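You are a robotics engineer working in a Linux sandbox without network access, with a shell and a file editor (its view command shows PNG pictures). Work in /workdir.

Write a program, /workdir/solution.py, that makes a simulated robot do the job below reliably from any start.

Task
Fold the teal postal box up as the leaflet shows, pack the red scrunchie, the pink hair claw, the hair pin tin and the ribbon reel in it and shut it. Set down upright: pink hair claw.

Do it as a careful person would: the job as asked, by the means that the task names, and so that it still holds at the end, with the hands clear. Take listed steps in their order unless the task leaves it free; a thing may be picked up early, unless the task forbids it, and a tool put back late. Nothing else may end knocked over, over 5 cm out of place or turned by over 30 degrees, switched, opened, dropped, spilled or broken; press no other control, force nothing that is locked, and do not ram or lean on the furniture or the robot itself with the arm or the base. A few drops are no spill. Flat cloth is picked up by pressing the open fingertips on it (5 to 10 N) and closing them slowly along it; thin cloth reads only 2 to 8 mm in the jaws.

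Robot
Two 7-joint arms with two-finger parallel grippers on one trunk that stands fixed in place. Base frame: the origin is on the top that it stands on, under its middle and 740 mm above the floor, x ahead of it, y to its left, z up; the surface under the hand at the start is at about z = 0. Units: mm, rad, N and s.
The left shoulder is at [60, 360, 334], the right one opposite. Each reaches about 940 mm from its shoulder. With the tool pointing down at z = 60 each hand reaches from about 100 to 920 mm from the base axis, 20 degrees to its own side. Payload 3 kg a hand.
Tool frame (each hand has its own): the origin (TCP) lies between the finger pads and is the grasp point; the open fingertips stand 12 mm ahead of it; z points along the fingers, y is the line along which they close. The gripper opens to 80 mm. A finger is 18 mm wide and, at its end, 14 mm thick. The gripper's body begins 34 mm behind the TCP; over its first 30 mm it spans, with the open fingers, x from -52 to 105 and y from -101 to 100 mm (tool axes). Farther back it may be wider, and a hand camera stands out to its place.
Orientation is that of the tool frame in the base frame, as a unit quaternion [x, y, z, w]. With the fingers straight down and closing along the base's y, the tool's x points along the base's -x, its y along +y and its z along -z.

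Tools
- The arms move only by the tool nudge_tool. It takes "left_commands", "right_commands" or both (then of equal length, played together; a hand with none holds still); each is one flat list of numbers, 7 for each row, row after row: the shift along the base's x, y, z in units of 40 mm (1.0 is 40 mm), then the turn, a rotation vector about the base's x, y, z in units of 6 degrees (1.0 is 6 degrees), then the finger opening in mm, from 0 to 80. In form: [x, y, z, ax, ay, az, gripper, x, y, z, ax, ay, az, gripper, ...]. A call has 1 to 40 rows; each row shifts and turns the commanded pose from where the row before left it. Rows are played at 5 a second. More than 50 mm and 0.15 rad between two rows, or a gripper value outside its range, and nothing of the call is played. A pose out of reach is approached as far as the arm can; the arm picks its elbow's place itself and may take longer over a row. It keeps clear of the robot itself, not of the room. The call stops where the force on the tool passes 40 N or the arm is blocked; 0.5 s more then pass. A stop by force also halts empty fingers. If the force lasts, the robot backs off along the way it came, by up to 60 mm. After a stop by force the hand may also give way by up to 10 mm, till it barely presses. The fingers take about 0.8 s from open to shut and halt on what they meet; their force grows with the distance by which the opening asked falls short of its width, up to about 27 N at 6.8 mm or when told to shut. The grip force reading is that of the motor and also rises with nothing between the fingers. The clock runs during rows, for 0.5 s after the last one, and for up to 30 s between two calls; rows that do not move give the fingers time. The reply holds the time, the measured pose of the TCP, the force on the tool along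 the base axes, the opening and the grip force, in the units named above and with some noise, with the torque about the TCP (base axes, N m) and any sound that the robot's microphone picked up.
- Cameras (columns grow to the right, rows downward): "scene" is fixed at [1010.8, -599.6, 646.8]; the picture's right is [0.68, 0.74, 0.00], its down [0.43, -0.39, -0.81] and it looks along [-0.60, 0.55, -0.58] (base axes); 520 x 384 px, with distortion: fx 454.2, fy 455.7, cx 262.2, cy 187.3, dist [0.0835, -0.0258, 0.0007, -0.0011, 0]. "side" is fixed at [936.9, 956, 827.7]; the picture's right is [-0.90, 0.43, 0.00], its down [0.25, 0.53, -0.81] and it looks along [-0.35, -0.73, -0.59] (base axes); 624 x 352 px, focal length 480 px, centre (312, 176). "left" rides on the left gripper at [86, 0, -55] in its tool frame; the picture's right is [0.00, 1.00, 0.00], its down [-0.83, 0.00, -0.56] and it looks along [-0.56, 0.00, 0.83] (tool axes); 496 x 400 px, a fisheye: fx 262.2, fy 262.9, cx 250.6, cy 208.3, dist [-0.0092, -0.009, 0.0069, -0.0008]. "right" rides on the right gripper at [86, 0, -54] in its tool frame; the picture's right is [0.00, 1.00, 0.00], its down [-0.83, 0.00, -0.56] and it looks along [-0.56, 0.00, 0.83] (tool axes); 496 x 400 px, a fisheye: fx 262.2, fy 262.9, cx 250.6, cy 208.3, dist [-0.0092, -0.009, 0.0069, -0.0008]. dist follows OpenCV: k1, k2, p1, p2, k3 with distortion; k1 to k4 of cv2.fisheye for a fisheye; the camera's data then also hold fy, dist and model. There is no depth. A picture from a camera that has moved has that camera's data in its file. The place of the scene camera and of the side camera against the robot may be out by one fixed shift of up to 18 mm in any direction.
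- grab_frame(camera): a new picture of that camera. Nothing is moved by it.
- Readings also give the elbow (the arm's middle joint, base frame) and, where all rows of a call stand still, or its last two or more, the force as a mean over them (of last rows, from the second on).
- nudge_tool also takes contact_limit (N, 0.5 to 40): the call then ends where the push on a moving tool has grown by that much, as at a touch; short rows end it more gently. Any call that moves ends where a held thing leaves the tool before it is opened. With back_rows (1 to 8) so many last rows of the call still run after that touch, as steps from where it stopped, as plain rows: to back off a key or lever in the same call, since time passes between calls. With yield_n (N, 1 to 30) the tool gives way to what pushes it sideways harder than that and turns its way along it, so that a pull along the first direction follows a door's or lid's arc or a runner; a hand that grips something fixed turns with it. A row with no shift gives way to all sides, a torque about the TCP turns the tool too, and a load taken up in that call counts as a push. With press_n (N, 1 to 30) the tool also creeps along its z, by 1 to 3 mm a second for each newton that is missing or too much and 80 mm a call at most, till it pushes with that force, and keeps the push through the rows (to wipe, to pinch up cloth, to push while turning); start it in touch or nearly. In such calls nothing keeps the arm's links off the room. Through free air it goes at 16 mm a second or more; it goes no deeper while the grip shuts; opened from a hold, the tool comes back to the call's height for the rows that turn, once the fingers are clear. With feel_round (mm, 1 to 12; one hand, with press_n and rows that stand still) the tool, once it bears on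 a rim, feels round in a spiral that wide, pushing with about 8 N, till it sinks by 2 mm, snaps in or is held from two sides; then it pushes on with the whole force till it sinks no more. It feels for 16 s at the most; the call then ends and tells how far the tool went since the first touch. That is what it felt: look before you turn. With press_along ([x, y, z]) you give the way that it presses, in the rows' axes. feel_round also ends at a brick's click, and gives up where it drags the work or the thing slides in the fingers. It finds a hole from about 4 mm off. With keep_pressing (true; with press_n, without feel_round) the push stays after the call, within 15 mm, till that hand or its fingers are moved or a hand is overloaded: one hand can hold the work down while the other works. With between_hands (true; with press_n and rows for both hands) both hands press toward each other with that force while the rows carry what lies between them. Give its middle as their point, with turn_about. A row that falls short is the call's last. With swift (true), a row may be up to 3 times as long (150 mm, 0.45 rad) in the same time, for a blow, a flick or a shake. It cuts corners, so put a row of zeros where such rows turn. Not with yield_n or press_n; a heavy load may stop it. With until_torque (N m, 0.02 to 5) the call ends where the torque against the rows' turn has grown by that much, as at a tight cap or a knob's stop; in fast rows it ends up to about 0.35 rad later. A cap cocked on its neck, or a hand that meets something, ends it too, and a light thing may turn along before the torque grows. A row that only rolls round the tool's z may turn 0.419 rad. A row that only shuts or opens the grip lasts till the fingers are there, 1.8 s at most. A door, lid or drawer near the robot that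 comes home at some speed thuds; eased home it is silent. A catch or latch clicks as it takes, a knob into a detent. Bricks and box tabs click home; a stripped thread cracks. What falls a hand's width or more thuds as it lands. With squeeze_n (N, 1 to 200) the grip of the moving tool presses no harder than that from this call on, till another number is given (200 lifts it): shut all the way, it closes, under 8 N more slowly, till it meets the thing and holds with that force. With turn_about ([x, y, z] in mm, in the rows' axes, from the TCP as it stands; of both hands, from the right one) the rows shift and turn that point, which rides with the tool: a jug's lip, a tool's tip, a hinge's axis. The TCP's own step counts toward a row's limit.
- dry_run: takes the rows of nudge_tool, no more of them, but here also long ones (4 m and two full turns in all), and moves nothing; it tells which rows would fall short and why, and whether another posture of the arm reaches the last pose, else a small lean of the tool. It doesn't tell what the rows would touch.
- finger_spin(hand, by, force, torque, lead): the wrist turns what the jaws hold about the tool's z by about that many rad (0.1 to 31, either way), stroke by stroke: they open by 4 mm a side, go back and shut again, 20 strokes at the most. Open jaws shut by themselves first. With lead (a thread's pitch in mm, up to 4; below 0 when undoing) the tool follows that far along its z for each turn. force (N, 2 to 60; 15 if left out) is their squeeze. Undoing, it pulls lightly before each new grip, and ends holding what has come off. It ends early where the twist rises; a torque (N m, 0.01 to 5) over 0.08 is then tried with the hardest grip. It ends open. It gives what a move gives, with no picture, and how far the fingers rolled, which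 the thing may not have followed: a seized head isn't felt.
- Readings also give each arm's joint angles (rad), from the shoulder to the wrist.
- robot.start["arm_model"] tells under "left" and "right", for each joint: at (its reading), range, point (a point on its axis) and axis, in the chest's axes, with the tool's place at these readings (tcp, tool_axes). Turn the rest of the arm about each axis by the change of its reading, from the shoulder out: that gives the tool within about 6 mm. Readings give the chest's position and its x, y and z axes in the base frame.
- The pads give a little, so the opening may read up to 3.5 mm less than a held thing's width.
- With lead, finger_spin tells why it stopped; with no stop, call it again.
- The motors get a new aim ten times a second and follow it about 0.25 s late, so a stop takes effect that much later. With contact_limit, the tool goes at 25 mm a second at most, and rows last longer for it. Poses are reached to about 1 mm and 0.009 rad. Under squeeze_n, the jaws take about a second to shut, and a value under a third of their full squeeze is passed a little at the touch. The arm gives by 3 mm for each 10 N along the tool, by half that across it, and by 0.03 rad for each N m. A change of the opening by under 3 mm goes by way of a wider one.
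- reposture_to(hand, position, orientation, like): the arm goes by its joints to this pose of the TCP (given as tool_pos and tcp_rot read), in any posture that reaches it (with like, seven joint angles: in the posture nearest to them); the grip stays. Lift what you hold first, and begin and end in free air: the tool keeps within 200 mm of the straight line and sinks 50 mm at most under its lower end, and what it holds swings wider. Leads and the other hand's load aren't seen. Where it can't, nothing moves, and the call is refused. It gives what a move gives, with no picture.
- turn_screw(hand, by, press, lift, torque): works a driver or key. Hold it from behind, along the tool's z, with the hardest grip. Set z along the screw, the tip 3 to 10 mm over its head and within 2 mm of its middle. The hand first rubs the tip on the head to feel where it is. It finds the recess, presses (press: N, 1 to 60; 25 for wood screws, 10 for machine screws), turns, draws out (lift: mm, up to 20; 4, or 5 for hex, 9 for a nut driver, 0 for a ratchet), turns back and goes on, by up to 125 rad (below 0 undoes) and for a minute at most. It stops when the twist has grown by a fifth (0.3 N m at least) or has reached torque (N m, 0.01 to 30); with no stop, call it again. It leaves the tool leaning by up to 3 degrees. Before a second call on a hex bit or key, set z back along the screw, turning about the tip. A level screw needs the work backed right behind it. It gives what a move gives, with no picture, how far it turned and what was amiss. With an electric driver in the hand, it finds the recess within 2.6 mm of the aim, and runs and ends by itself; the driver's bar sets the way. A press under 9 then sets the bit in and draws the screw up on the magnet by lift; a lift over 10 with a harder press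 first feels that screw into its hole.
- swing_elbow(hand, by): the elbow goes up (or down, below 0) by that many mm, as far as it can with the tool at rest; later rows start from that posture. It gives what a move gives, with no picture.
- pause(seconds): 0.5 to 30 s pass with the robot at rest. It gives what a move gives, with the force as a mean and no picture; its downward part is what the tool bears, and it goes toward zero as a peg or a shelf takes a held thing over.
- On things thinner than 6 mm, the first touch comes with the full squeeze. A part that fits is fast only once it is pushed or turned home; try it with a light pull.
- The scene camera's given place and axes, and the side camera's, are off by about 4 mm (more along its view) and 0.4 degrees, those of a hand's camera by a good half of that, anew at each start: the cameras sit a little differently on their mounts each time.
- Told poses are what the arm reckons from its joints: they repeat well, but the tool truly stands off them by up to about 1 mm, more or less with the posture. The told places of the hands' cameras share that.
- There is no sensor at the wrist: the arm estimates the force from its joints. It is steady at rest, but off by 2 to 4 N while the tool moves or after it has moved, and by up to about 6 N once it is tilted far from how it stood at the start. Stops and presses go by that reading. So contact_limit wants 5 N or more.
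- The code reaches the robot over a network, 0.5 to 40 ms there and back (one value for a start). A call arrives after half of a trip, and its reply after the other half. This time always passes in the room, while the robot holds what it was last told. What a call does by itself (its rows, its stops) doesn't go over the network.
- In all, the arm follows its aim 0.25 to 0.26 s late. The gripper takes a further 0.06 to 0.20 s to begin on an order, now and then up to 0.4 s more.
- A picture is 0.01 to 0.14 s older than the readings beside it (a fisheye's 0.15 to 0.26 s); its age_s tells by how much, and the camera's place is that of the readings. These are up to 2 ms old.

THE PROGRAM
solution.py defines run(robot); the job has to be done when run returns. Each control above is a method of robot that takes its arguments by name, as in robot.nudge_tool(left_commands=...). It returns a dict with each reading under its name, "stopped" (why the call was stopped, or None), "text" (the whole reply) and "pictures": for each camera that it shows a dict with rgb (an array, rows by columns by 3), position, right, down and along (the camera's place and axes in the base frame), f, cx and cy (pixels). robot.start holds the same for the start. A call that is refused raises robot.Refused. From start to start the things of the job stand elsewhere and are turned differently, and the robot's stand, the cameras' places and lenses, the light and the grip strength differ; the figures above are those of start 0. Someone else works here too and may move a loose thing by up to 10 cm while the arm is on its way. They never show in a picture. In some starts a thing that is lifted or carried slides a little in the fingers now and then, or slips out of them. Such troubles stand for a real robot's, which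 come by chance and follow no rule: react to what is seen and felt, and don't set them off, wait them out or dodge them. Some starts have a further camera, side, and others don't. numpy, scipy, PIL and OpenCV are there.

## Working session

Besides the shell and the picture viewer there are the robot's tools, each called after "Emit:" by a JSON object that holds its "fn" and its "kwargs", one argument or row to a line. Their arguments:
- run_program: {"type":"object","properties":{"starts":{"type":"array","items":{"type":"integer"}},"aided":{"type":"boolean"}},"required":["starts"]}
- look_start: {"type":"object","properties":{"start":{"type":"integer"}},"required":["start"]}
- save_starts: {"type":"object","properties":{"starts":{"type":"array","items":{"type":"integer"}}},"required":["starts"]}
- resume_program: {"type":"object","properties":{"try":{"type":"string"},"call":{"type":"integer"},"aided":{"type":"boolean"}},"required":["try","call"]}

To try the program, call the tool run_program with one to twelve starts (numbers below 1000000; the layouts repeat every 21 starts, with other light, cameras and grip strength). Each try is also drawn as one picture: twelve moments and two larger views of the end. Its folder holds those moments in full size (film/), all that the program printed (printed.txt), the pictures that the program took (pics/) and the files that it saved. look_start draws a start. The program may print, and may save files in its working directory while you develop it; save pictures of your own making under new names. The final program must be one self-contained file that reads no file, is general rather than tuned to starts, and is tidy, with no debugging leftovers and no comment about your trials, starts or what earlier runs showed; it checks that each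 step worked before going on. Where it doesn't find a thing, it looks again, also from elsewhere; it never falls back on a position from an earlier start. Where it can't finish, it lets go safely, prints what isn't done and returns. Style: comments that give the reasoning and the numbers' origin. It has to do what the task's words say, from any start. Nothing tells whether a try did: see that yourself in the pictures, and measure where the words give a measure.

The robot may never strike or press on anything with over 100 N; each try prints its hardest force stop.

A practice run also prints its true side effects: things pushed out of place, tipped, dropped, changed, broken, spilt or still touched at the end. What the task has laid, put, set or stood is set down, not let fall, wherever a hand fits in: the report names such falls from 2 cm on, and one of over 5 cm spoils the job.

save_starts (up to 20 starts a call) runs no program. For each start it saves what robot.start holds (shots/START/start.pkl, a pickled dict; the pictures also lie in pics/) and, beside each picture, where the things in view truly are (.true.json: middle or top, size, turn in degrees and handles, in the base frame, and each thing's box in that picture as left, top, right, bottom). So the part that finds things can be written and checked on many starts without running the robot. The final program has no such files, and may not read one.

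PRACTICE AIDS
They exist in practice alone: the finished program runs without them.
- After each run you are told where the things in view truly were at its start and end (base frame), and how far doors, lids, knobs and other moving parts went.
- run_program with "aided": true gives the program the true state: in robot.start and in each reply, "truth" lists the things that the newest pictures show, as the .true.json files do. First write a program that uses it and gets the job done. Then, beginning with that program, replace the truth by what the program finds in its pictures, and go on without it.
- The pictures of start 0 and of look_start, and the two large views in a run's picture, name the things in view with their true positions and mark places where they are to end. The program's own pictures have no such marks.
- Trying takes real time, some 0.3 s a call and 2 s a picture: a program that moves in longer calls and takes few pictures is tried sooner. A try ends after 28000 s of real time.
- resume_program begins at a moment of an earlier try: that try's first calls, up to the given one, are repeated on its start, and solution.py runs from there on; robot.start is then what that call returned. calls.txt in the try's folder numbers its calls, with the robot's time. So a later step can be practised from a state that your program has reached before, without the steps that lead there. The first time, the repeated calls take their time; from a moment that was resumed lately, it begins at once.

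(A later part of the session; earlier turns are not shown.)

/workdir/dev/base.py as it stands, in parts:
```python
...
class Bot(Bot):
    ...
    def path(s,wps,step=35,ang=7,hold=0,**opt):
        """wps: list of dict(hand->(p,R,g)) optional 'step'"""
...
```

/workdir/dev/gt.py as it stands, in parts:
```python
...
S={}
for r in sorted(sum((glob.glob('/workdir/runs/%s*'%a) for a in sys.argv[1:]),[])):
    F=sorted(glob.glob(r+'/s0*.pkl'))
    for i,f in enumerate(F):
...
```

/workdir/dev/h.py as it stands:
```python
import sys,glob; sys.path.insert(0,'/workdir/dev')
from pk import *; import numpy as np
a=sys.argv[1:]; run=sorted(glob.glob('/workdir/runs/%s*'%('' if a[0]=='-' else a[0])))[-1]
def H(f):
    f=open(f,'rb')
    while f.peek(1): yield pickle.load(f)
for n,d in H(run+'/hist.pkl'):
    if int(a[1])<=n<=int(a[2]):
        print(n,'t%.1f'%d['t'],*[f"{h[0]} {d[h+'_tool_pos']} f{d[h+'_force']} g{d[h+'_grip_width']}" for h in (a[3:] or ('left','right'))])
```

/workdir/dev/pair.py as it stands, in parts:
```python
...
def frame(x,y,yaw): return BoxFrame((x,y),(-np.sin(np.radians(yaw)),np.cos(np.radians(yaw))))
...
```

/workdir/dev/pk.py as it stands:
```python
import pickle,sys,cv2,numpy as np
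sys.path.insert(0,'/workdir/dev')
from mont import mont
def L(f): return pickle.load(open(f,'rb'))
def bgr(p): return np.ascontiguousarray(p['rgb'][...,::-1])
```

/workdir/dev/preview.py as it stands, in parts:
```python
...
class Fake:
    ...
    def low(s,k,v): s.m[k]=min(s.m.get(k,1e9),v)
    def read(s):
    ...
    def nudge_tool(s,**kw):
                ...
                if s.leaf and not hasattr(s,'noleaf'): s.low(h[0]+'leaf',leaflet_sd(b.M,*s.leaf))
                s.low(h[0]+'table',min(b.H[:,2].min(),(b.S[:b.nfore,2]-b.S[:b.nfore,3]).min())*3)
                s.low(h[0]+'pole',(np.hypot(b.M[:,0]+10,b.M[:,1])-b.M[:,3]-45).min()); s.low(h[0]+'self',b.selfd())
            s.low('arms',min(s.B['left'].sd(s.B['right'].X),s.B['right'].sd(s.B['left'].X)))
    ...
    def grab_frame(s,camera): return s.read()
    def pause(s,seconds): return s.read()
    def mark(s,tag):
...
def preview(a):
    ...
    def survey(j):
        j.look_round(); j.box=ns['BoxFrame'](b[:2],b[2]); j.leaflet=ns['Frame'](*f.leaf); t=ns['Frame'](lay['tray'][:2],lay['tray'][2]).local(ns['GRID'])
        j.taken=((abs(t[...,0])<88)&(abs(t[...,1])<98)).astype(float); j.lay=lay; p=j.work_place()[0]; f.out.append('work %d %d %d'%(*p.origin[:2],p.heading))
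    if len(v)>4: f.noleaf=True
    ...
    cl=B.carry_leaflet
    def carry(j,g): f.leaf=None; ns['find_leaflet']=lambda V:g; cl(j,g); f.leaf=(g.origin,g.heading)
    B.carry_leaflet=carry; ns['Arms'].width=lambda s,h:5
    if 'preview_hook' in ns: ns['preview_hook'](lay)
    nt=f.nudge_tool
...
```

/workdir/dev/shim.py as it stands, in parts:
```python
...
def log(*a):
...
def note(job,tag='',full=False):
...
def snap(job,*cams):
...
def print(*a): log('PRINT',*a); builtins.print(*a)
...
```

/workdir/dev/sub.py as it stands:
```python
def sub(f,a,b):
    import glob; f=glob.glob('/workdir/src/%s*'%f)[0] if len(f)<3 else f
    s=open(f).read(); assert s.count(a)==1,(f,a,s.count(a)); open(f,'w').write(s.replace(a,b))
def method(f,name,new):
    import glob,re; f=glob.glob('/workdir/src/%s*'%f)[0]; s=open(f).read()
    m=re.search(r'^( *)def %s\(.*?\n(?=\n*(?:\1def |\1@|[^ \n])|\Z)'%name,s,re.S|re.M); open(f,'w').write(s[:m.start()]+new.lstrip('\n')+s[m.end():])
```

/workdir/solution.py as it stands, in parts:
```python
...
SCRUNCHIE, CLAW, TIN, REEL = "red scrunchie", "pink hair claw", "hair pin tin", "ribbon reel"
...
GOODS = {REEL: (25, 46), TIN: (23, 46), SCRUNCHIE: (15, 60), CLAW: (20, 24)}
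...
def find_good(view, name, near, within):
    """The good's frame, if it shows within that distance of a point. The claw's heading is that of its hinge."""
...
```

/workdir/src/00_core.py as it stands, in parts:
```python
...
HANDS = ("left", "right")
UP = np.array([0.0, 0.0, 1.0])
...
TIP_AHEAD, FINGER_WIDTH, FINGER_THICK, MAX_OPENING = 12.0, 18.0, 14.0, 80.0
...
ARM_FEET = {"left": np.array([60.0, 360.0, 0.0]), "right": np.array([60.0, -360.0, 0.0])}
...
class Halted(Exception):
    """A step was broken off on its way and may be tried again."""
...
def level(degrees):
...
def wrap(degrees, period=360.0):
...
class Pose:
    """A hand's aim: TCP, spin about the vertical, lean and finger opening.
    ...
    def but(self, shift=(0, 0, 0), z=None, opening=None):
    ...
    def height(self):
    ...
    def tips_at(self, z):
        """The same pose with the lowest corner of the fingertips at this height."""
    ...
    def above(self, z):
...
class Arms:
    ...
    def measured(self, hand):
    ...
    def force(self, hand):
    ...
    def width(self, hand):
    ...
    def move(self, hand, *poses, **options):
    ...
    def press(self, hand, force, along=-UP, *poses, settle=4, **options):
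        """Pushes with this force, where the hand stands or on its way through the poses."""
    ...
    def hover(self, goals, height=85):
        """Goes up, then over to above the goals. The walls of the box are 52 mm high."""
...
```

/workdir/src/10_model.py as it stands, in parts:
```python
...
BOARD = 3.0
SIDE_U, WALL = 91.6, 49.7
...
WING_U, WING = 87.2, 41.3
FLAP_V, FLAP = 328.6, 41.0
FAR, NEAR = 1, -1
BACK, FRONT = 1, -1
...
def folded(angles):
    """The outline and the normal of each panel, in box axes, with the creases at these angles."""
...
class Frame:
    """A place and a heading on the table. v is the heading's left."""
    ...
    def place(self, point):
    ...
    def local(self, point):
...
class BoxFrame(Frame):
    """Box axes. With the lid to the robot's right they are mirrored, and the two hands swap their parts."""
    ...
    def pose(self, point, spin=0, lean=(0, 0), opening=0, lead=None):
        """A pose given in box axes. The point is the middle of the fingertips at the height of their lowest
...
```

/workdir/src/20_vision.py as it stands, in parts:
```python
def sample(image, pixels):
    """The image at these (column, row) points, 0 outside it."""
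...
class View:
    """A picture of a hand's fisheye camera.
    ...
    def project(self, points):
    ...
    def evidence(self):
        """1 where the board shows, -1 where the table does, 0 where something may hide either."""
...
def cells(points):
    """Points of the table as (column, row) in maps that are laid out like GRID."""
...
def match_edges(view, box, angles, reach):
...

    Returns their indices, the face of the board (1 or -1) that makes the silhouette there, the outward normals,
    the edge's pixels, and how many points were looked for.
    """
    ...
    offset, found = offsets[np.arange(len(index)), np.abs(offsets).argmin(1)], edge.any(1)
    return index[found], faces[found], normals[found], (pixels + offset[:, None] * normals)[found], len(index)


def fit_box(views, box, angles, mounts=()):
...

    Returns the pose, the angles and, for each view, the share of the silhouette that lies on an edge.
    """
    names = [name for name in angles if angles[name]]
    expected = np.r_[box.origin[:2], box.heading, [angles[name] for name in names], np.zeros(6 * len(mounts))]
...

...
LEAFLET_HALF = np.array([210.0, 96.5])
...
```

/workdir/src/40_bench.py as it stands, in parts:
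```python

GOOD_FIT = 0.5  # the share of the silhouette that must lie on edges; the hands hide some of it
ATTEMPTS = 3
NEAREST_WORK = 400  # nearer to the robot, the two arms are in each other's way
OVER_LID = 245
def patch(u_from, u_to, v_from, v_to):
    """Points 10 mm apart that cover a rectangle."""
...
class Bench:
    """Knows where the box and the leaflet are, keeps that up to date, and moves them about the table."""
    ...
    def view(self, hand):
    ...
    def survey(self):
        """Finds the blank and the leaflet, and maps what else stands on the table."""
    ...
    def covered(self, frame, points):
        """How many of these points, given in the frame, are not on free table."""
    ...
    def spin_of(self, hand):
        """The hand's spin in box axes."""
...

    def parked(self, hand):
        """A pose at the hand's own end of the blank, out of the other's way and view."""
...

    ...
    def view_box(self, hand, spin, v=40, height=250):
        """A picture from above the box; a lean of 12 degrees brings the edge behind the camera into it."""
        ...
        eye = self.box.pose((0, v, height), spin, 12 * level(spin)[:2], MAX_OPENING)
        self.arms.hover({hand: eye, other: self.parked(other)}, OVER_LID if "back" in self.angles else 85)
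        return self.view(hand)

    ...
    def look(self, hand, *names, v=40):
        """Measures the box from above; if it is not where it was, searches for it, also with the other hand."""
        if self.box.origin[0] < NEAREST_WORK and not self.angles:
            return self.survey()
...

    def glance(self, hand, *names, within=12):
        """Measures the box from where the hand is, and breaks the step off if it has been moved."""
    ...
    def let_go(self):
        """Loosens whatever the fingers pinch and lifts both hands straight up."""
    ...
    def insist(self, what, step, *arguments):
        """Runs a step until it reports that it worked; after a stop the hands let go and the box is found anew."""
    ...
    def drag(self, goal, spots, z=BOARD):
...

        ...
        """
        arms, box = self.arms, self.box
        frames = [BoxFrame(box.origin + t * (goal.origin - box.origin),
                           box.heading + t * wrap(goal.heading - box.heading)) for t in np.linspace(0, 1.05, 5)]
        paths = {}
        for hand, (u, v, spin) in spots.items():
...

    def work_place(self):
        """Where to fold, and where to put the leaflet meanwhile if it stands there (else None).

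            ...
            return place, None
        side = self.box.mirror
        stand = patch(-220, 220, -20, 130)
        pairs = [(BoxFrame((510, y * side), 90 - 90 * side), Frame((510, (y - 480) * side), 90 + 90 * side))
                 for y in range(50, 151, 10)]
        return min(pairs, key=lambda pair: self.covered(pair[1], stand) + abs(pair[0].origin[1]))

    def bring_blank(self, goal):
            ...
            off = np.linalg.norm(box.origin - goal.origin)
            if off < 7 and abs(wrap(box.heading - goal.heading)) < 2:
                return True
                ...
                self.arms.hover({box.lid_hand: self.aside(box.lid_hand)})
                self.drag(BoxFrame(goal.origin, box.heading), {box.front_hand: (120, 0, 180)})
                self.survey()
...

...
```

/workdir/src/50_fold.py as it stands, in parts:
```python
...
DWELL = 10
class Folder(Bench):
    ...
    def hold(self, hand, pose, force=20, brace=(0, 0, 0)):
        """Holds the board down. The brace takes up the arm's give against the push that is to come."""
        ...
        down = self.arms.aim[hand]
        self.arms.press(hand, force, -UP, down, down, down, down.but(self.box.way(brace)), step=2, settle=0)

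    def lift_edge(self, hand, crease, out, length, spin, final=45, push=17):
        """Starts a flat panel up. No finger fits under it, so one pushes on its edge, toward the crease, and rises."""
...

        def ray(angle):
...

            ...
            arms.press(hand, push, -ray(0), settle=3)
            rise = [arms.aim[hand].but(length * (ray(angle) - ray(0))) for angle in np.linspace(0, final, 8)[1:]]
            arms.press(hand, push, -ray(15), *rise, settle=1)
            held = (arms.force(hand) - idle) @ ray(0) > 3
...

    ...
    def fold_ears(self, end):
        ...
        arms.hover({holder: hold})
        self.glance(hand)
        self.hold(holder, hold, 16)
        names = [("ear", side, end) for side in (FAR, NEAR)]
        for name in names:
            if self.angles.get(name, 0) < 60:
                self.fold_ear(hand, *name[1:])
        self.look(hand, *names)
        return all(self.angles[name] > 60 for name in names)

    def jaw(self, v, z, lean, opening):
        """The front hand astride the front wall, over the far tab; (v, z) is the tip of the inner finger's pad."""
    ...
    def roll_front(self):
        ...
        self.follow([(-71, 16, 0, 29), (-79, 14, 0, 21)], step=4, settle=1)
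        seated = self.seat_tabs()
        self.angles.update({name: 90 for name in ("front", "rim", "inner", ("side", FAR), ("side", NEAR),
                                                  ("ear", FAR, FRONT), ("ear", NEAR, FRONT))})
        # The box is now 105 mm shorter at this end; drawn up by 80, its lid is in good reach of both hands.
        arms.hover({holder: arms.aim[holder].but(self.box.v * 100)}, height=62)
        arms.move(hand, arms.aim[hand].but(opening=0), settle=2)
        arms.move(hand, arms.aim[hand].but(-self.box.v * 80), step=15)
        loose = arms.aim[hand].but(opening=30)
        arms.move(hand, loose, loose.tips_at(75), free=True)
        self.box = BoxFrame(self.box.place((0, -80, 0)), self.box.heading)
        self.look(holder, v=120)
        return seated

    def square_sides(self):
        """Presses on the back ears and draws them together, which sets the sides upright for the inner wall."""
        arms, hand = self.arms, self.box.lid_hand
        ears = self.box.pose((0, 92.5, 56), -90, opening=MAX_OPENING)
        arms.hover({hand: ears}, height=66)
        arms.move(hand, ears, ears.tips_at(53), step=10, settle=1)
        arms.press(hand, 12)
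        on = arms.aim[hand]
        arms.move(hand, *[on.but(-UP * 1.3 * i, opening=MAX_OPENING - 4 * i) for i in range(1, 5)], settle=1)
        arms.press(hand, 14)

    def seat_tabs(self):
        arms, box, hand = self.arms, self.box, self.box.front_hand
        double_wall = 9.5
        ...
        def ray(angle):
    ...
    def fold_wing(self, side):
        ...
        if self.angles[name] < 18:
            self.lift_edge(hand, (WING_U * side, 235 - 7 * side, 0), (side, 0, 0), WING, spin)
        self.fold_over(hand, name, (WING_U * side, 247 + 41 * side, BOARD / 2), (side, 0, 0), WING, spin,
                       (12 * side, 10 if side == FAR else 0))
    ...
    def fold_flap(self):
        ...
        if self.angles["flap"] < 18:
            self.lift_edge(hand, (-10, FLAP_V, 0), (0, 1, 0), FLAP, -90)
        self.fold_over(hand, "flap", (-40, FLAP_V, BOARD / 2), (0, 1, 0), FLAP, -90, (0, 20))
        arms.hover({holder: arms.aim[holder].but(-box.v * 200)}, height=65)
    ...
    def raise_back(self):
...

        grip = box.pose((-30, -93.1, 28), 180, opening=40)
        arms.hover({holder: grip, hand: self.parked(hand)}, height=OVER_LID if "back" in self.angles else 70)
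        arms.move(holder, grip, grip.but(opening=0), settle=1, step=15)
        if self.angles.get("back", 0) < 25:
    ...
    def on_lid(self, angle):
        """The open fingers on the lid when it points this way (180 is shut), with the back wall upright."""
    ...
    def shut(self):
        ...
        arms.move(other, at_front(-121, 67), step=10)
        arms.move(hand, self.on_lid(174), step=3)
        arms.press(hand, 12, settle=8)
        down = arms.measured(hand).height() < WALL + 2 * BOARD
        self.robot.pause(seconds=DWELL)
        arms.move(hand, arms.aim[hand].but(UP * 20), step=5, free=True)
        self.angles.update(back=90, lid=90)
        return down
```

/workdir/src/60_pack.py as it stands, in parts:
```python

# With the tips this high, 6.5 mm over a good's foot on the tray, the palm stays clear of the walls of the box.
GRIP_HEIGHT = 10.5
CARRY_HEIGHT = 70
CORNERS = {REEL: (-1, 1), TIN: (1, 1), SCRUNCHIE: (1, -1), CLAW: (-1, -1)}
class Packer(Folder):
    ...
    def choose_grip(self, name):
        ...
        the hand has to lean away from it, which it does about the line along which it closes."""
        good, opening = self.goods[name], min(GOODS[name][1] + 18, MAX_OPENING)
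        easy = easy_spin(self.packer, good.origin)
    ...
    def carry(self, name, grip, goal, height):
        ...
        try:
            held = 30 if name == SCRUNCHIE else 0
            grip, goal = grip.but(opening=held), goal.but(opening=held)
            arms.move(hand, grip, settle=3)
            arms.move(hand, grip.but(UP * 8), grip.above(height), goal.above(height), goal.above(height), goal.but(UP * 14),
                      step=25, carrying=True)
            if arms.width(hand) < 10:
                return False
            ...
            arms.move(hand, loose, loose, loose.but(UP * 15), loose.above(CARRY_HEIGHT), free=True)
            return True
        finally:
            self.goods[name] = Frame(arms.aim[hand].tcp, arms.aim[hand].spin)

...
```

```bash
cd /workdir && f=$(grep -l "LID91" runs/06*/log.txt | tail -1); echo $f; tail -12 $f | sed 's/|F[^|]*//' | cut -c1-110; python3 - <<'E'
import sys,glob; sys.path.insert(0,'dev')
from pk import *
for n in (258,307,321,337,453,468):
    T=L(glob.glob('runs/074_start3/s%03d*'%n)[0])[1]; print(n,[round(T[k]['now'],1) for k in('back wall','lid','left lid wing','right lid wing','lid flap','left side','right side')])
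print(T['lid']); print(T['teal postal box'])
E
python3 dev/h.py 074_start3 459 467 left; python3 - <<'E'
import cv2,glob
exec(open('/workdir/dev/vis.py').read())
ims=[]
for f in sorted(glob.glob('/workdir/runs/074_start3/s0[23]*.pkl')):
    p,T,m=L(f)[:3]; v=View(p,m); l=Frame(T['box leaflet']['centre'],T['box leaflet']['yaw'])
    a,u=np.meshgrid(np.arange(-210,210,.5),np.arange(306,0,-.5)); px=v.project(l.place(np.stack([a,-96.5+u*.5,u*.866],-1)))
    im=np.stack([sample(p['rgb'][...,k].astype(float),px) for k in (2,1,0)],-1).astype(np.uint8); ims.append((sample(v.board.astype(float),px).sum(),im))
cv2.imwrite('/workdir/tmp/a.png',max(ims,key=lambda x:x[0])[1])
E
ls tmp | head -30
```

```text
runs/064_start4/log.txt
#7 t511 upright box 547 -17 4.1 BW89 LID27 |K 1 35 192.4 f -0 -1 1 g60
#8 t514 close box 547 -17 4.1 BW90 LID75 |K 1 -48 91.0 f -0 2 1 g60
#9 t517 tuck box 547 -17 4.1  |K 3 -44 91.1 f -1 13 4 g60
#10 t519 in box 548 -18 4.1 LID76 |K 3 -45 87.2 f -4 21 20 g60
#11 t520 F off box 546 -22 4.1 LID80 FL96 |K 1 -46 79.0 f -0 -1 2 g60
#12 t521 close 174 box 546 -23 4.0 LID84 |K 2 -47 69.6 f 0 -1 -1 g60
#13 t522 close 177 box 546 -23 4.0 LID87 |K 1 -48 61.1 f -1 -1 0 g60
#14 t524 close 179 box 546 -23 4.1 LID89 |K 1 -48 55.8 f -1 -1 -0 g60
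#15 t525 pressed box 547 -23 4.1 LID92 FL97 |K 1 -48 47.9 f -2 2 11 g60
#18 t537 up box 546 -23 4.0 BW89 LID91 |K 2 -47 62.0 f 0 -2 1 g60
#19 t540 up box 546 -23 4.0  |K 1 2 211.5 f -0 -0 -2 g60
#20 t540 end box 546 -23 4.0 LS90 RS89 FW89 WT88 IW91 BW89 LID91 LW88 RW94 FL97 |K 1 2 211.5 f -0 -0 -2 g60
258 [-0.1, 0.1, 96.4, 95.0, 0.3, 88.8, 88.8]
307 [-0.1, 0.1, 96.3, 95.0, 102.7, 88.7, 88.7]
321 [39.2, 14.6, 96.3, 94.9, 87.6, 88.7, 88.7]
337 [39.2, 14.6, 96.3, 94.9, 87.6, 88.7, 88.7]
453 [39.2, 14.6, 96.3, 94.9, 87.6, 88.7, 88.7]
468 [np.float64(88.9), 84.1, 96.3, 94.9, 102.3, 89.3, 89.3]
{'name': 'teal postal box lid', 'centre': [558.0, -5.0, 62.0], 'moves': 'turns', 'axis': [1.0, -0.05, 0.0], 'pivot': [563.0, 85.0, 51.0], 'now': 84.1, 'shut_open': [90.0, 0.0]}
{'name': 'teal postal box', 'centre': [558.0, -12.0, 2.0], 'size': [183.0, 193.0, 3.0], 'yaw': -3.0, 'tilt': 0, 'foot_top_z': [0.0, 3.0]}
459 t884.4 l [559.3, 34.7, 203.9] f[-0.1, 0.0, 3.0] g59.8
460 t887.9 l [555.8, -45.8, 99.6] f[-0.2, -0.1, 0.5] g59.8
461 t890.4 l [556.3, -45.4, 100.1] f[-2.1, -1.1, 1.8] g59.8
462 t892.2 l [556.6, -47.2, 90.2] f[3.5, 1.7, 4.7] g59.8
463 t893.5 l [556.2, -47.7, 89.7] f[1.7, 0.4, 3.6] g59.8
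464 t894.6 l [555.9, -49.8, 80.9] f[0.4, -1.3, 4.4] g59.8
465 t896.9 l [556.2, -49.8, 63.6] f[-0.2, -3.5, 4.6] g59.8
466 t907.4 l [556.2, -49.7, 63.6] f[0.9, -2.7, 4.1] g59.8
467 t908.7 l [556.1, -49.9, 83.2] f[0.4, -0.3, 2.5] g59.8
a.png
b.png
body
cl.py
g.py
ov.py
r.py
s.py
t.py
t2.py
t3.py
```

```bash
cd /workdir && sh dev/mk <<'E'
    job.robot.strict=False; T=job.robot.T; h='right'; home=np.array(T[SCRUNCHIE]['centre'])*(1,1,0)
    def tr():
        job.view(h); t=T[SCRUNCHIE]; return np.array(t['centre'])-home
    for sp,z,w in ((50,13,45),(140,13,45),(50,13,38),(50,9,45),(50,13,20),(50,13,0)):
      try:
        p=np.array(T[SCRUNCHIE]['centre'])*(1,1,0); g=Pose(p,sp,opening=72).tips_at(z); e=Pose(home,sp,opening=w).tips_at(z)
        a.hover({h:g},height=45); a.move(h,g,step=12,settle=1); f=a.force(h)
        for o in np.arange(64,w-1,-8): a.move(h,g.but(opening=o))
        g=g.but(opening=w); a.move(h,g,settle=2); r1=(a.width(h),a.reading[h+'_grasp_force'])
        a.move(h,g.but(UP*8),g.above(70),g.above(70).but((80,0,0)),e.above(70),step=25,settle=3,carrying=True); r2=(a.width(h),a.reading[h+'_grasp_force']); c=tr()
        a.move(h,e,step=12); a.move(h,e.but(opening=69),e.but(opening=69),e.but(opening=69).above(70))
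        log(sp,z,w,f,r1,r2,c,tr())
      except Halted as x: a.move(h,a.aim[h].but(opening=70).above(80)); log(sp,z,w,tr())
E
```

```text
(no output)
```

Emit:
{"fn": "run_program", "kwargs": {
  "starts": [3],
  "aided": true
}}

```text
start 3: the program ran to its end; ended at 112 s after 76 calls; force stops 0; side effects: none; picture: runs/076_start3/film.png
truly, at the start (base frame, mm): teal postal box middle [458.0, 33.0, 2.0], turned -3.0 degrees; red scrunchie middle [471.0, -222.0, 14.0], its own corners [[495.0, -237.0, 14.0], [489.0, -201.0, 13.0], [445.0, -207.0, 13.0], [449.0, -241.0, 14.0]], 72% lying open; teal postal box inside top [459.0, 35.0, 3.0], turned -3.0 degrees; pink hair claw middle [478.0, -304.0, 19.0], turned 95.0 degrees; hair pin tin middle [388.0, -312.0, 14.0], turned 95.0 degrees; ribbon reel middle [381.0, -231.0, 15.0], turned 95.0 degrees; teal postal box right side middle [574.0, 27.0, 2.0], turned to 0.0 degrees (shut 90.0, open 0.0); teal postal box right back ear middle [581.0, 147.0, 2.0], turned to 0.0 degrees (shut 90.0, open 0.0); teal postal box right front ear middle [567.0, -96.0, 2.0], turned to -0.0 degrees (shut 90.0, open 0.0); order tray middle [429.0, -267.0, 6.0], turned 95.0 degrees; teal postal box back wall middle [465.0, 154.0, 2.0], turned to -0.0 degrees (shut 90.0, open 0.0); teal postal box front wall middle [452.0, -88.0, 2.0], turned to -0.0 degrees (shut 90.0, open 0.0); teal postal box wall top middle [450.0, -116.0, 2.0], turned to -0.0 degrees (shut 90.0, open 0.0); teal postal box right lid wing middle [578.0, 267.0, 2.0], turned to 0.0 degrees (shut 90.0, open 0.0); teal postal box inner wall middle [448.0, -143.0, 2.0], turned to 0.0 degrees (shut 90.0, open 0.0); teal postal box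 lid middle [472.0, 270.0, 2.0], turned to 0.0 degrees (shut 90.0, open 0.0)
truly, at the end (base frame, mm): teal postal box middle [458.0, 33.0, 2.0], turned -3.0 degrees; red scrunchie middle [471.0, -223.0, 13.0], its own corners [[497.0, -230.0, 14.0], [482.0, -197.0, 14.0], [442.0, -215.0, 13.0], [455.0, -247.0, 13.0]], 71% lying open; teal postal box inside top [459.0, 35.0, 3.0], turned -3.0 degrees; pink hair claw middle [478.0, -307.0, 19.0], turned 93.0 degrees; hair pin tin middle [388.0, -312.0, 14.0], turned 95.0 degrees; ribbon reel middle [381.0, -231.0, 15.0], turned 95.0 degrees; order tray middle [429.0, -267.0, 6.0], turned 95.0 degrees; teal postal box inner wall middle [448.0, -143.0, 2.0], turned to 0.0 degrees (shut 90.0, open 0.0); teal postal box wall top middle [450.0, -116.0, 2.0], turned to -0.0 degrees (shut 90.0, open 0.0); teal postal box front wall middle [452.0, -88.0, 2.0], turned to -0.0 degrees (shut 90.0, open 0.0); teal postal box right front ear middle [567.0, -96.0, 2.0], turned to -0.0 degrees (shut 90.0, open 0.0); teal postal box left front ear middle [336.0, -82.0, 2.0], turned to -0.0 degrees (shut 90.0, open 0.0); teal postal box right side middle [574.0, 27.0, 2.0], turned to 0.0 degrees (shut 90.0, open 0.0); teal postal box left side middle [342.0, 40.0, 2.0], turned to 0.0 degrees (shut 90.0, open 0.0); teal postal box right back ear middle [581.0, 147.0, 2.0], turned to 0.0 degrees (shut 90.0, open 0.0); box leaflet middle [195.0, 17.0, 133.0], turned 92.0 degrees
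truly, parts that move: teal postal box right side turns from 90 (shut) to 0 (open) degrees: 0 at the start, 0 to 0 on the way, 0 at the end; teal postal box right back ear turns from 90 (shut) to 0 (open) degrees: 0 at the start, 0 to 0 on the way, 0 at the end; teal postal box right front ear turns from 90 (shut) to 0 (open) degrees: -0 at the start, -0 to -0 on the way, -0 at the end; teal postal box back wall turns from 90 (shut) to 0 (open) degrees: -0 at the start, -0 to -0 on the way, -0 at the end; teal postal box front wall turns from 90 (shut) to 0 (open) degrees: -0 at the start, -0 to -0 on the way, -0 at the end; teal postal box wall top turns from 90 (shut) to 0 (open) degrees: -0 at the start, -0 to -0 on the way, -0 at the end; teal postal box right lid wing turns from 90 (shut) to 0 (open) degrees: 0 at the start, 0 to 0 on the way, 0 at the end; teal postal box inner wall turns from 90 (shut) to 0 (open) degrees: 0 at the start, 0 to 0 on the way, 0 at the end
```

```bash
cd /workdir; sh dev/log - 30; python3 dev/show.py - 0.9 6 's0*.pkl:120,150,380,380'
```

```text
== 076_start3
50 13 45 [0.1 1.4 0.6] (44.2, 0.0) (44.2, 0.1) [-1. -2. 14.] [ 0. -2. 13.]
140 13 45 [-0.1  1.3  0. ] (44.9, 0.4) (44.9, 0.1) [-3. -3. 13.] [-11. -10.  13.]
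50 13 38 [-0.5  0.3 -0.7] (37.1, 0.6) (37.1, 0.0) [ -9. -11.  13.] [ -8. -12.  13.]
50 9 45 [0.7 0.4 0.3] (44.2, 0.4) (44.2, 0.1) [ -7. -12.  13.] [ -7. -14.  13.]
50 13 20 [-0.1  1.1  0.8] (19.4, 0.1) (19.4, 0.1) [  4. -23.  13.] [ 21. -35.  13.]
50 13 0 [ 1.2 -0.5  0.2] (2.0, 25.9) (2.0, 26.6) [ 0.  0. 66.] [ 0. -1. 13.]
(414, 1404, 3)
```

View /workdir/tmp/a.png

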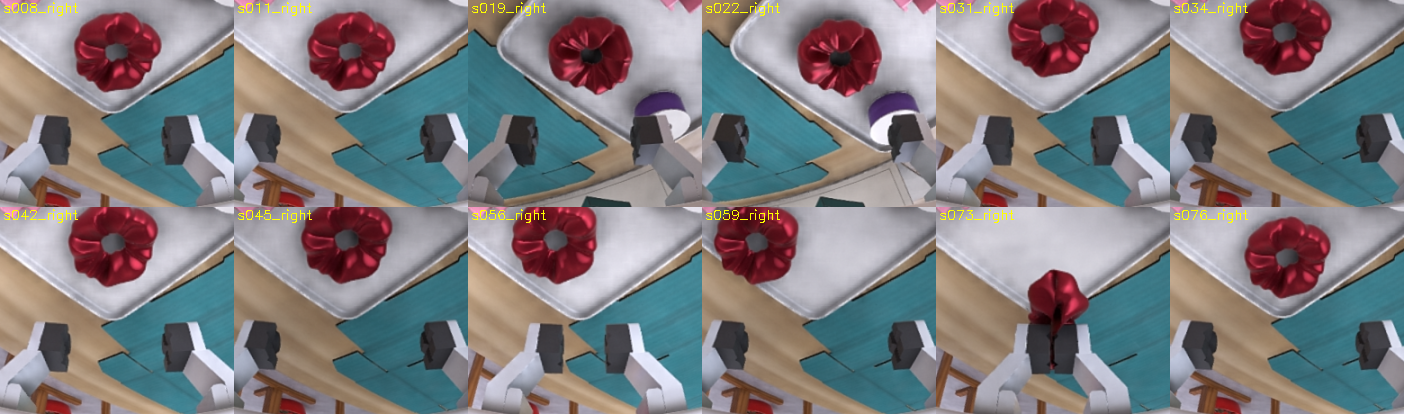

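```bash
cd /workdir && cat > dev/maps.py <<'E'
exec(open('/workdir/dev/vis.py').read()); exec(open('/workdir/src/40_bench.py').read())
import os; ims=[]; os.makedirs('/workdir/dev/maps',exist_ok=True)
for r in sys.argv[1:]:
  for d in sorted(glob.glob('/workdir/runs/%s*'%r)):
    s=int(d.split('start')[1])%21; j=Bench.__new__(Bench); j.mounts={h:np.zeros(6) for h in HANDS}; j.goods=None
    j.look_round=lambda sh:[View(L(f)[0],j.mounts[f.split('_')[-1][:-4]]) for f in sorted(glob.glob(d+'/s0*.pkl'))[:4]]
    t=time.time(); j.survey(); np.save('/workdir/dev/maps/%d.npy'%s,j.taken)
    im=cv2.cvtColor((255-j.taken*150).astype(np.uint8),8); P=lambda p:np.round(cells(p)).astype(np.int32)
    for x in range(0,1001,200): cv2.line(im,tuple(P((x,-1100))),tuple(P((x,1100))),(190,190,190))
    for y in range(-1000,1001,200): cv2.line(im,tuple(P((-400,y))),tuple(P((1300,y))),(190,190,190) if y else (0,0,0))
    for o,_ in folded({}): cv2.polylines(im,[P(j.box.place(o))],True,(160,160,0))
    cv2.polylines(im,[P(j.leaflet.place([(-210,-96,0),(210,-96,0),(210,96,0),(-210,96,0)]))],True,(255,0,0))
    for g in j.goods.values(): cv2.circle(im,tuple(P(g.origin)),4,(0,0,255))
    for f in ARM_FEET.values(): cv2.circle(im,tuple(P(f)),16,(0,150,0))
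    im=np.ascontiguousarray(im[30:320,30:410]); cv2.putText(im,str(s),(3,20),0,.7,(0,0,255),2); ims.append(im)
while len(ims)%3: ims.append(ims[0]*0)
cv2.imwrite('/workdir/tmp/a.png',np.vstack([np.hstack(ims[i:i+3]) for i in range(0,len(ims),3)]))
E
python3 dev/maps.py 069_start0 072_start1 073_start3 073_start5 073_start9 073_start7; python3 dev/maps.py 072_start2 072_start6 073_start16 073_start12 073_start8 073_start19
```

```text
(no output)
```

View /workdir/tmp/a.png

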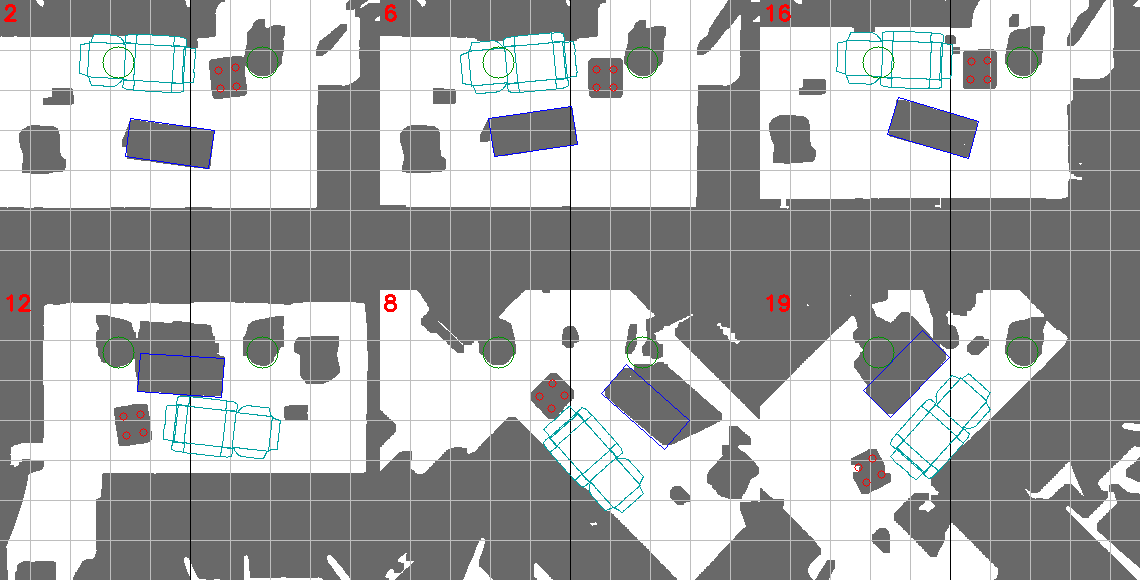

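```bash
cd /workdir && python3 - <<'E'
import sys; sys.path.insert(0,'dev')
from sub import *
# vision: hidden points do not count; finished creases are fixed
sub('20','''    return index[found], faces[found], normals[found], (pixels + offset[:, None] * normals)[found], len(index)
''','''    shown = found | (sample(np.abs(view.evidence()), pixels[:, None] + [[-7], [-4]] * normals[:, None]).min(1) > 0.5)
    return index[found], faces[found], normals[found], (pixels + offset[:, None] * normals)[found], shown.sum()
''')
sub('20',"and how many points were looked for.","and how many of the points were not hidden by a hand.")
sub('20',"names = [name for name in angles if angles[name]]","names = [name for name in angles if angles[name] not in (0, 90)]")
sub('20','''    Returns the pose, the angles and, for each''','''    Creases given as just 0 or 90 are flat or locked and stay so. Returns the pose, the angles and, for each''')
sub('20',"for each view, the share of the silhouette","for each view,\n    the share of the silhouette")
sub('40',"GOOD_FIT = 0.5  # the share of the silhouette that must lie on edges; the hands hide some of it","GOOD_FIT = 0.5  # the share of the silhouette that must lie on edges")
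sub('40','''for t in np.linspace(0, 1.05, 5)]
''','''for t in np.linspace(0, extra, 5)]
''')
sub('40','''        arms, box = self.arms, self.box
        frames =''','''        arms, box = self.arms, self.box
        extra = 1.05 if len(spots) == 1 else 1.2  # two hands lose some of the way to the arms' give
        frames =''')
sub('40','''        side = self.box.mirror
        stand = patch(-220, 220, -20, 130)
        pairs = [(BoxFrame((510, y * side), 90 - 90 * side), Frame((510, (y - 480) * side), 90 + 90 * side))
''','''        # The leaflet faces the robot from the wall, whose window sill overhangs the table's last 40 mm.
        side, wall = self.box.mirror, max(x for x in range(500, 830, 5) if self.covered(
            Frame((x, 0), 0), patch(0, 0, -400, 400)) < 40)
        x, stand = wall - 300, patch(-220, 220, -20, 130)
        pairs = [(BoxFrame((x, y * side), 90 - 90 * side), Frame((x + 15, (y - 480) * side), 90 + 90 * side))
''')
sub('40',"self.drag(BoxFrame(goal.origin, box.heading), {","self.drag(BoxFrame(goal.place((-35, 0, 0)), box.heading), {")
sub('40',"if self.box.origin[0] < NEAREST_WORK and not self.angles:","if self.box.origin[0] < NEAREST_WORK - 50 and not self.angles:")
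sub('40',"if off < 7 and","if off < 8 and")
sub('50',"step=2, settle=0)","step=2, settle=2)")
sub('50','''            rise = [arms.aim[hand].but(length * (ray(angle) - ray(0))) for angle in np.linspace(0, final, 8)[1:]]
''','''            # Friction alone lifts the first few degrees, and the finger slips least when it rises slowly.
            rise = [arms.aim[hand].but(length * (ray(angle) - ray(0)))
                    for angle in (2, 4, 6.5, 9, *np.linspace(13, final, 6))]
''')
sub('50',"(side, 0, 0), WING, spin)\n","(side, 0, 0), WING, spin, push=14)\n")
sub('50',"(0, 1, 0), FLAP, -90)\n","(0, 1, 0), FLAP, -90, push=13)\n")
# front wall in re-entrant parts
sub('50','''        self.glance(hand)
        self.hold(holder, hold, brace=(-2, -2, 0))
        self.lift_edge(hand, (51, -149, 0), (0, -1, 0), 53.5, 180, final=50, push=15)
        self.angles.update(front=2, rim=10, inner=10)
        self.glance(hand, "inner", within=25)
''','''        self.glance(hand)
        self.hold(holder, hold, brace=(-2, -2, 0))
        if self.angles.get("front", 0) < 10:
            self.lift_edge(hand, (51, -149, 0), (0, -1, 0), 53.5, 180, final=50, push=15)
            self.angles.update(front=2, rim=10, inner=10)
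            self.glance(hand, "inner", within=25)
            if 2 * self.angles["front"] + self.angles["rim"] + self.angles["inner"] < 14:
                return False
        self.angles.update(front=45, rim=40, inner=50)  # as they spring back if the step is broken off
''')
sub('50','''        seated = self.seat_tabs()
''','''        if not self.seat_tabs():
            raise Halted("the tabs did not click")
''')
sub('50','''        # The box is now 105 mm shorter at this end; drawn up by 80, its lid is in good reach of both hands.
        arms.hover({holder: arms.aim[holder].but(self.box.v * 100)}, height=62)
        arms.move(hand, arms.aim[hand].but(opening=0), settle=2)
        arms.move(hand, arms.aim[hand].but(-self.box.v * 80), step=15)
        loose = arms.aim[hand].but(opening=30)
        arms.move(hand, loose, loose.tips_at(75), free=True)
        self.box = BoxFrame(self.box.place((0, -80, 0)), self.box.heading)
        self.look(holder, v=120)
        return seated
''','''        arms.hover({holder: arms.aim[holder].but(self.box.v * 100)}, height=62)
        loose = arms.aim[hand].but(opening=30)
        arms.move(hand, loose, loose.tips_at(70), free=True)
        return True

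    def grip_front(self, box):
        """The front hand astride the finished front wall."""
        return box.pose((-30, -93.1, 28), 180, opening=40)

    def tow(self, goal):
        """Draws the box by its front wall to a place, unless it is there."""
        arms, box, hand = self.arms, self.box, self.box.front_hand
        if np.linalg.norm(box.origin - goal.origin) < 12 and abs(wrap(box.heading - goal.heading)) < 4:
            return True
        grip, loose = self.grip_front(box), self.grip_front(goal)
        arms.hover({hand: grip, box.lid_hand: self.parked(box.lid_hand)}, self.headroom())
        arms.move(hand, grip, grip.but(opening=0), settle=1, step=15)
        arms.move(hand, loose.but(opening=0), loose.but(opening=0), loose, loose.tips_at(75), step=15, free=True)
        self.box = goal
        self.look(box.lid_hand, v=100)
        return False
''')
sub('50','''        grip = box.pose((-30, -93.1, 28), 180, opening=40)
        arms.hover({holder: grip, hand: self.parked(hand)}, height=OVER_LID if "back" in self.angles else 70)
''','''        grip = self.grip_front(box)
        arms.hover({holder: grip, hand: self.parked(hand)}, self.headroom())
''')
sub('40','''OVER_LID if "back" in self.angles else 85)''','self.headroom())')
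sub('40','''    def parked(''','''    def headroom(self):
        """How high the fingertips must pass over the box."""
        return OVER_LID if "back" in self.angles else 85

    def parked(''')
sub('50','''        arms.move(hand, self.on_lid(174), step=3)
        arms.press(hand, 12, settle=8)
        down = arms.measured(hand).height() < WALL + 2 * BOARD
        self.robot.pause(seconds=DWELL)
        arms.move(hand, arms.aim[hand].but(UP * 20), step=5, free=True)
        self.angles.update(back=90, lid=90)
        return down
''','''        # The lid stays down only once it has been pressed right home, a little past level.
        arms.move(hand, self.on_lid(179), step=3)
        arms.press(hand, 13, settle=10)
        self.robot.pause(seconds=DWELL)
        arms.move(hand, arms.aim[hand].but(UP * 20), step=5, free=True)
        self.angles.update(back=90, lid=88)
        self.look(hand, "lid", v=0)
        return self.angles["lid"] > 84
''')
sub('60','''# With the tips this high, 6.5 mm over a good's foot on the tray, the palm stays clear of the walls of the box.
GRIP_HEIGHT = 10.5
CARRY_HEIGHT = 70''','''# With the tips this high they pass over the tray's 12 mm rim, and the palm stays clear of the walls of the box.
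GRIP_HEIGHT = 12.5
CARRY_HEIGHT = 72''')
sub('60','''            held = 30 if name == SCRUNCHIE else 0
            grip, goal = grip.but(opening=held), goal.but(opening=held)
''','''            grip, goal = grip.but(opening=0), goal.but(opening=0)
''')
sub('60',"if arms.width(hand) < 10:","if arms.width(hand) < (1 if name == SCRUNCHIE else 10):  # the scrunchie squashes to 2 mm")
sub('60',"min(GOODS[name][1] + 18, MAX_OPENING)","min(GOODS[name][1] + 18, 72)")
open('src/60_pack.py','a').write('''
    def all_packed(self):
        """Packs what is not in the box yet, and counts the goods in one picture."""
        self.look(self.packer, "back")
        view = self.view(self.packer)
        seen = {name: find_good(view, name, self.box.origin, 100) for name in GOODS}
        self.goods.update({name: good for name, good in seen.items() if good})
        missing = [name for name in GOODS if not (seen[name] and self.inside(name))]
        for name in missing:
            self.pack(name)
        return not missing

    def clear_place(self, home):
        """Slides the shut box to the nearest free table beside the place where the leaflet belongs."""
        box, outline = self.box, patch(-105, 105, -105, 105)

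        def overlap(frame, leaflet, margin):
            return (np.abs(leaflet.local(frame.place(outline))[:, :2]) < LEAFLET_HALF + margin).all(1).sum()

        if not overlap(box, home, 0):
            return True
        spots = [BoxFrame(point, box.heading) for point in patch(60, box.origin[0] + 100, -520, 520)]
        spots = [spot for spot in spots if not overlap(spot, home, 20) + overlap(spot, self.leaflet, 20)]
        goal = min(spots, key=lambda spot: 20 * self.covered(spot, outline) + np.linalg.norm(spot.origin - box.origin))
        hand = min(HANDS, key=lambda hand: abs(np.linalg.norm(goal.origin - ARM_FEET[hand]) - 520))
        self.view_box(hand, self.spin_of(hand))
        self.drag(goal, {hand: (0, 0, 90 if hand == box.front_hand else -90)}, z=WALL + BOARD)
        self.box = goal
        self.look(hand, "lid", v=0)
        return False
''')
open('src/90_run.py','w').write('''

def plan(job):
    """The steps in their order, each as (what it does, method, arguments)."""
    job.survey()
    job.choose_packer()
    home, (place, stand) = job.leaflet, job.work_place()
    # With the front wall up the box is 105 mm shorter; drawn up by 80, its lid is in good reach of both hands.
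    drawn_up = ("moving the box into reach", job.tow, BoxFrame(place.place((0, -80, 0)), place.heading))
    steps = [
        ("moving the flat box into reach", job.bring_blank, place),
        ("measuring the flat box", job.calibrate),
        ("raising the far side", job.raise_side, FAR),
        ("raising the near side", job.raise_side, NEAR),
        ("folding the front ears", job.fold_ears, FRONT),
        ("folding the back ears", job.fold_ears, BACK),
        ("rolling the front wall", job.roll_front),
        drawn_up,
        ("folding the near wing", job.fold_wing, NEAR),
        drawn_up,
        ("folding the far wing", job.fold_wing, FAR),
        ("folding the flap", job.fold_flap),
        ("raising the back wall", job.raise_back),
        ("packing the goods", job.all_packed),
        ("shutting the lid", job.shut),
    ]
    if stand:
        steps = [("standing the leaflet aside", job.carry_leaflet, stand), *steps,
                 ("moving the box from the leaflet's place", job.clear_place, home),
                 ("putting the leaflet back", job.carry_leaflet, home)]
    return steps


def run(robot):
    job, steps = Packer(robot), [("finding the things, folding, packing and shutting the box",)]
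    try:
        steps = plan(job)
        while steps:
            job.insist(*steps[0])
            steps.pop(0)
        print("The box is folded, packed and shut.")
    except (Unfinished, Halted, robot.Refused) as reason:
        job.let_go()
        print(f"Stopped: {reason}. Not done: {'; '.join(step[0] for step in steps)}.")
''')
sub('40','''< 6:
                return
''','''< 6:
                return True
''')
import os; os.rename('src/90_run.py','src/80_run.py')
sub('dev/preview.py',"j.lay=lay;","""j.lay=lay; import os
        if os.path.exists('/workdir/dev/maps/%d.npy'%(v[0]%21)): j.taken=np.load('/workdir/dev/maps/%d.npy'%(v[0]%21))
        j.goods={ns[k.upper()]:ns['Frame'](lay[k][:2],lay[k][2]) for k in('reel','tin','scrunchie','claw')}
        if abs(b[2])>100: f.wall=740 if v[0]%21==16 else 785
       """)
sub('dev/preview.py',"                s.low(h[0]+'table'","""                if hasattr(s,'wall'): s.low(h[0]+'sill',min((np.hypot(np.maximum(s.wall-42-b.M[:,0],0),np.maximum(abs(b.M[:,2]-195)-17,0))-b.M[:,3]).min(),(s.wall-b.M[:,0]-b.M[:,3]).min()))
                s.low(h[0]+'elbow',(s.q[h][1]+0.7)*100)
                s.low(h[0]+'table'""")
sub('dev/preview.py',"b.M[:,0]+10,","b.M[:,0]+70,")
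sub('dev/preview.py',"    def pause(","    def dry_run(s,**k): return dict(text='every row is in reach')\n    def pause(")
sub('dev/preview.py',"cl(j,g); f.leaf=(g.origin,g.heading)","cl(j,g); f.leaf=(g.origin,g.heading); return True")
sub('dev/preview.py',"    if 'preview_hook'","""    dr=B.drag
    def drag(j,g,*a,**k): dr(j,g,*a,**k); b[:]=[*g.origin[:2],g.heading]
    B.drag=drag; ns['Packer'].all_packed=lambda j:j.look(j.packer) or True; ns['print']=lambda *a:None
    if 'preview_hook'""")
sub('dev/preview.py',"p=j.work_place()[0]; f.out.append('work %d %d %d'%(*p.origin[:2],p.heading))","p=j.work_place()[0]; f.out=f.out or ['work %d %d %d'%(*p.origin[:2],p.heading)]")
E
cat > tmp/body <<'E'
    job.robot.strict=False; t0=time.time()
    for s in plan(job):
        job.insist(*s)
        if job.robot.bad>14: return
    snap(job,'scene'); note(job,'end real %d'%(time.time()-t0),True)
E
sh dev/mk < tmp/body; time python3 dev/preview.py 2 16 6 12
```

```text
2 t=591 work 485 -50 180 carry_leaflet relbow=-56@803 lelbow=-1@803 rREACH=-1@803 rj4=1@803; bring_blank relbow=4@780; raise_side lsill=0@869; look rj4=2@668 relbow=-23@668 rREACH=-1@668
16 t=592 work 435 -50 180 raise_side arms=-27@863 lsill=0@869 rj4=0@902; fold_ears rj7=0@925; fold_wing relbow=2@836; look lpole=-21@668 rj4=2@668 relbow=-20@668 rREACH=-1@668; carry_leaflet lelbow=-27@803 rREACH=-1@803 rj4=2@803 relbow=-65@803
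6 t=587 work 480 -50 180 raise_side arms=0@863 lsill=0@869
12 t=492 work 515 55 -3 plan relbow=5@620; roll_front arms=-19@987
real	0m20.062s
user	0m36.576s
sys	0m0.153s
```

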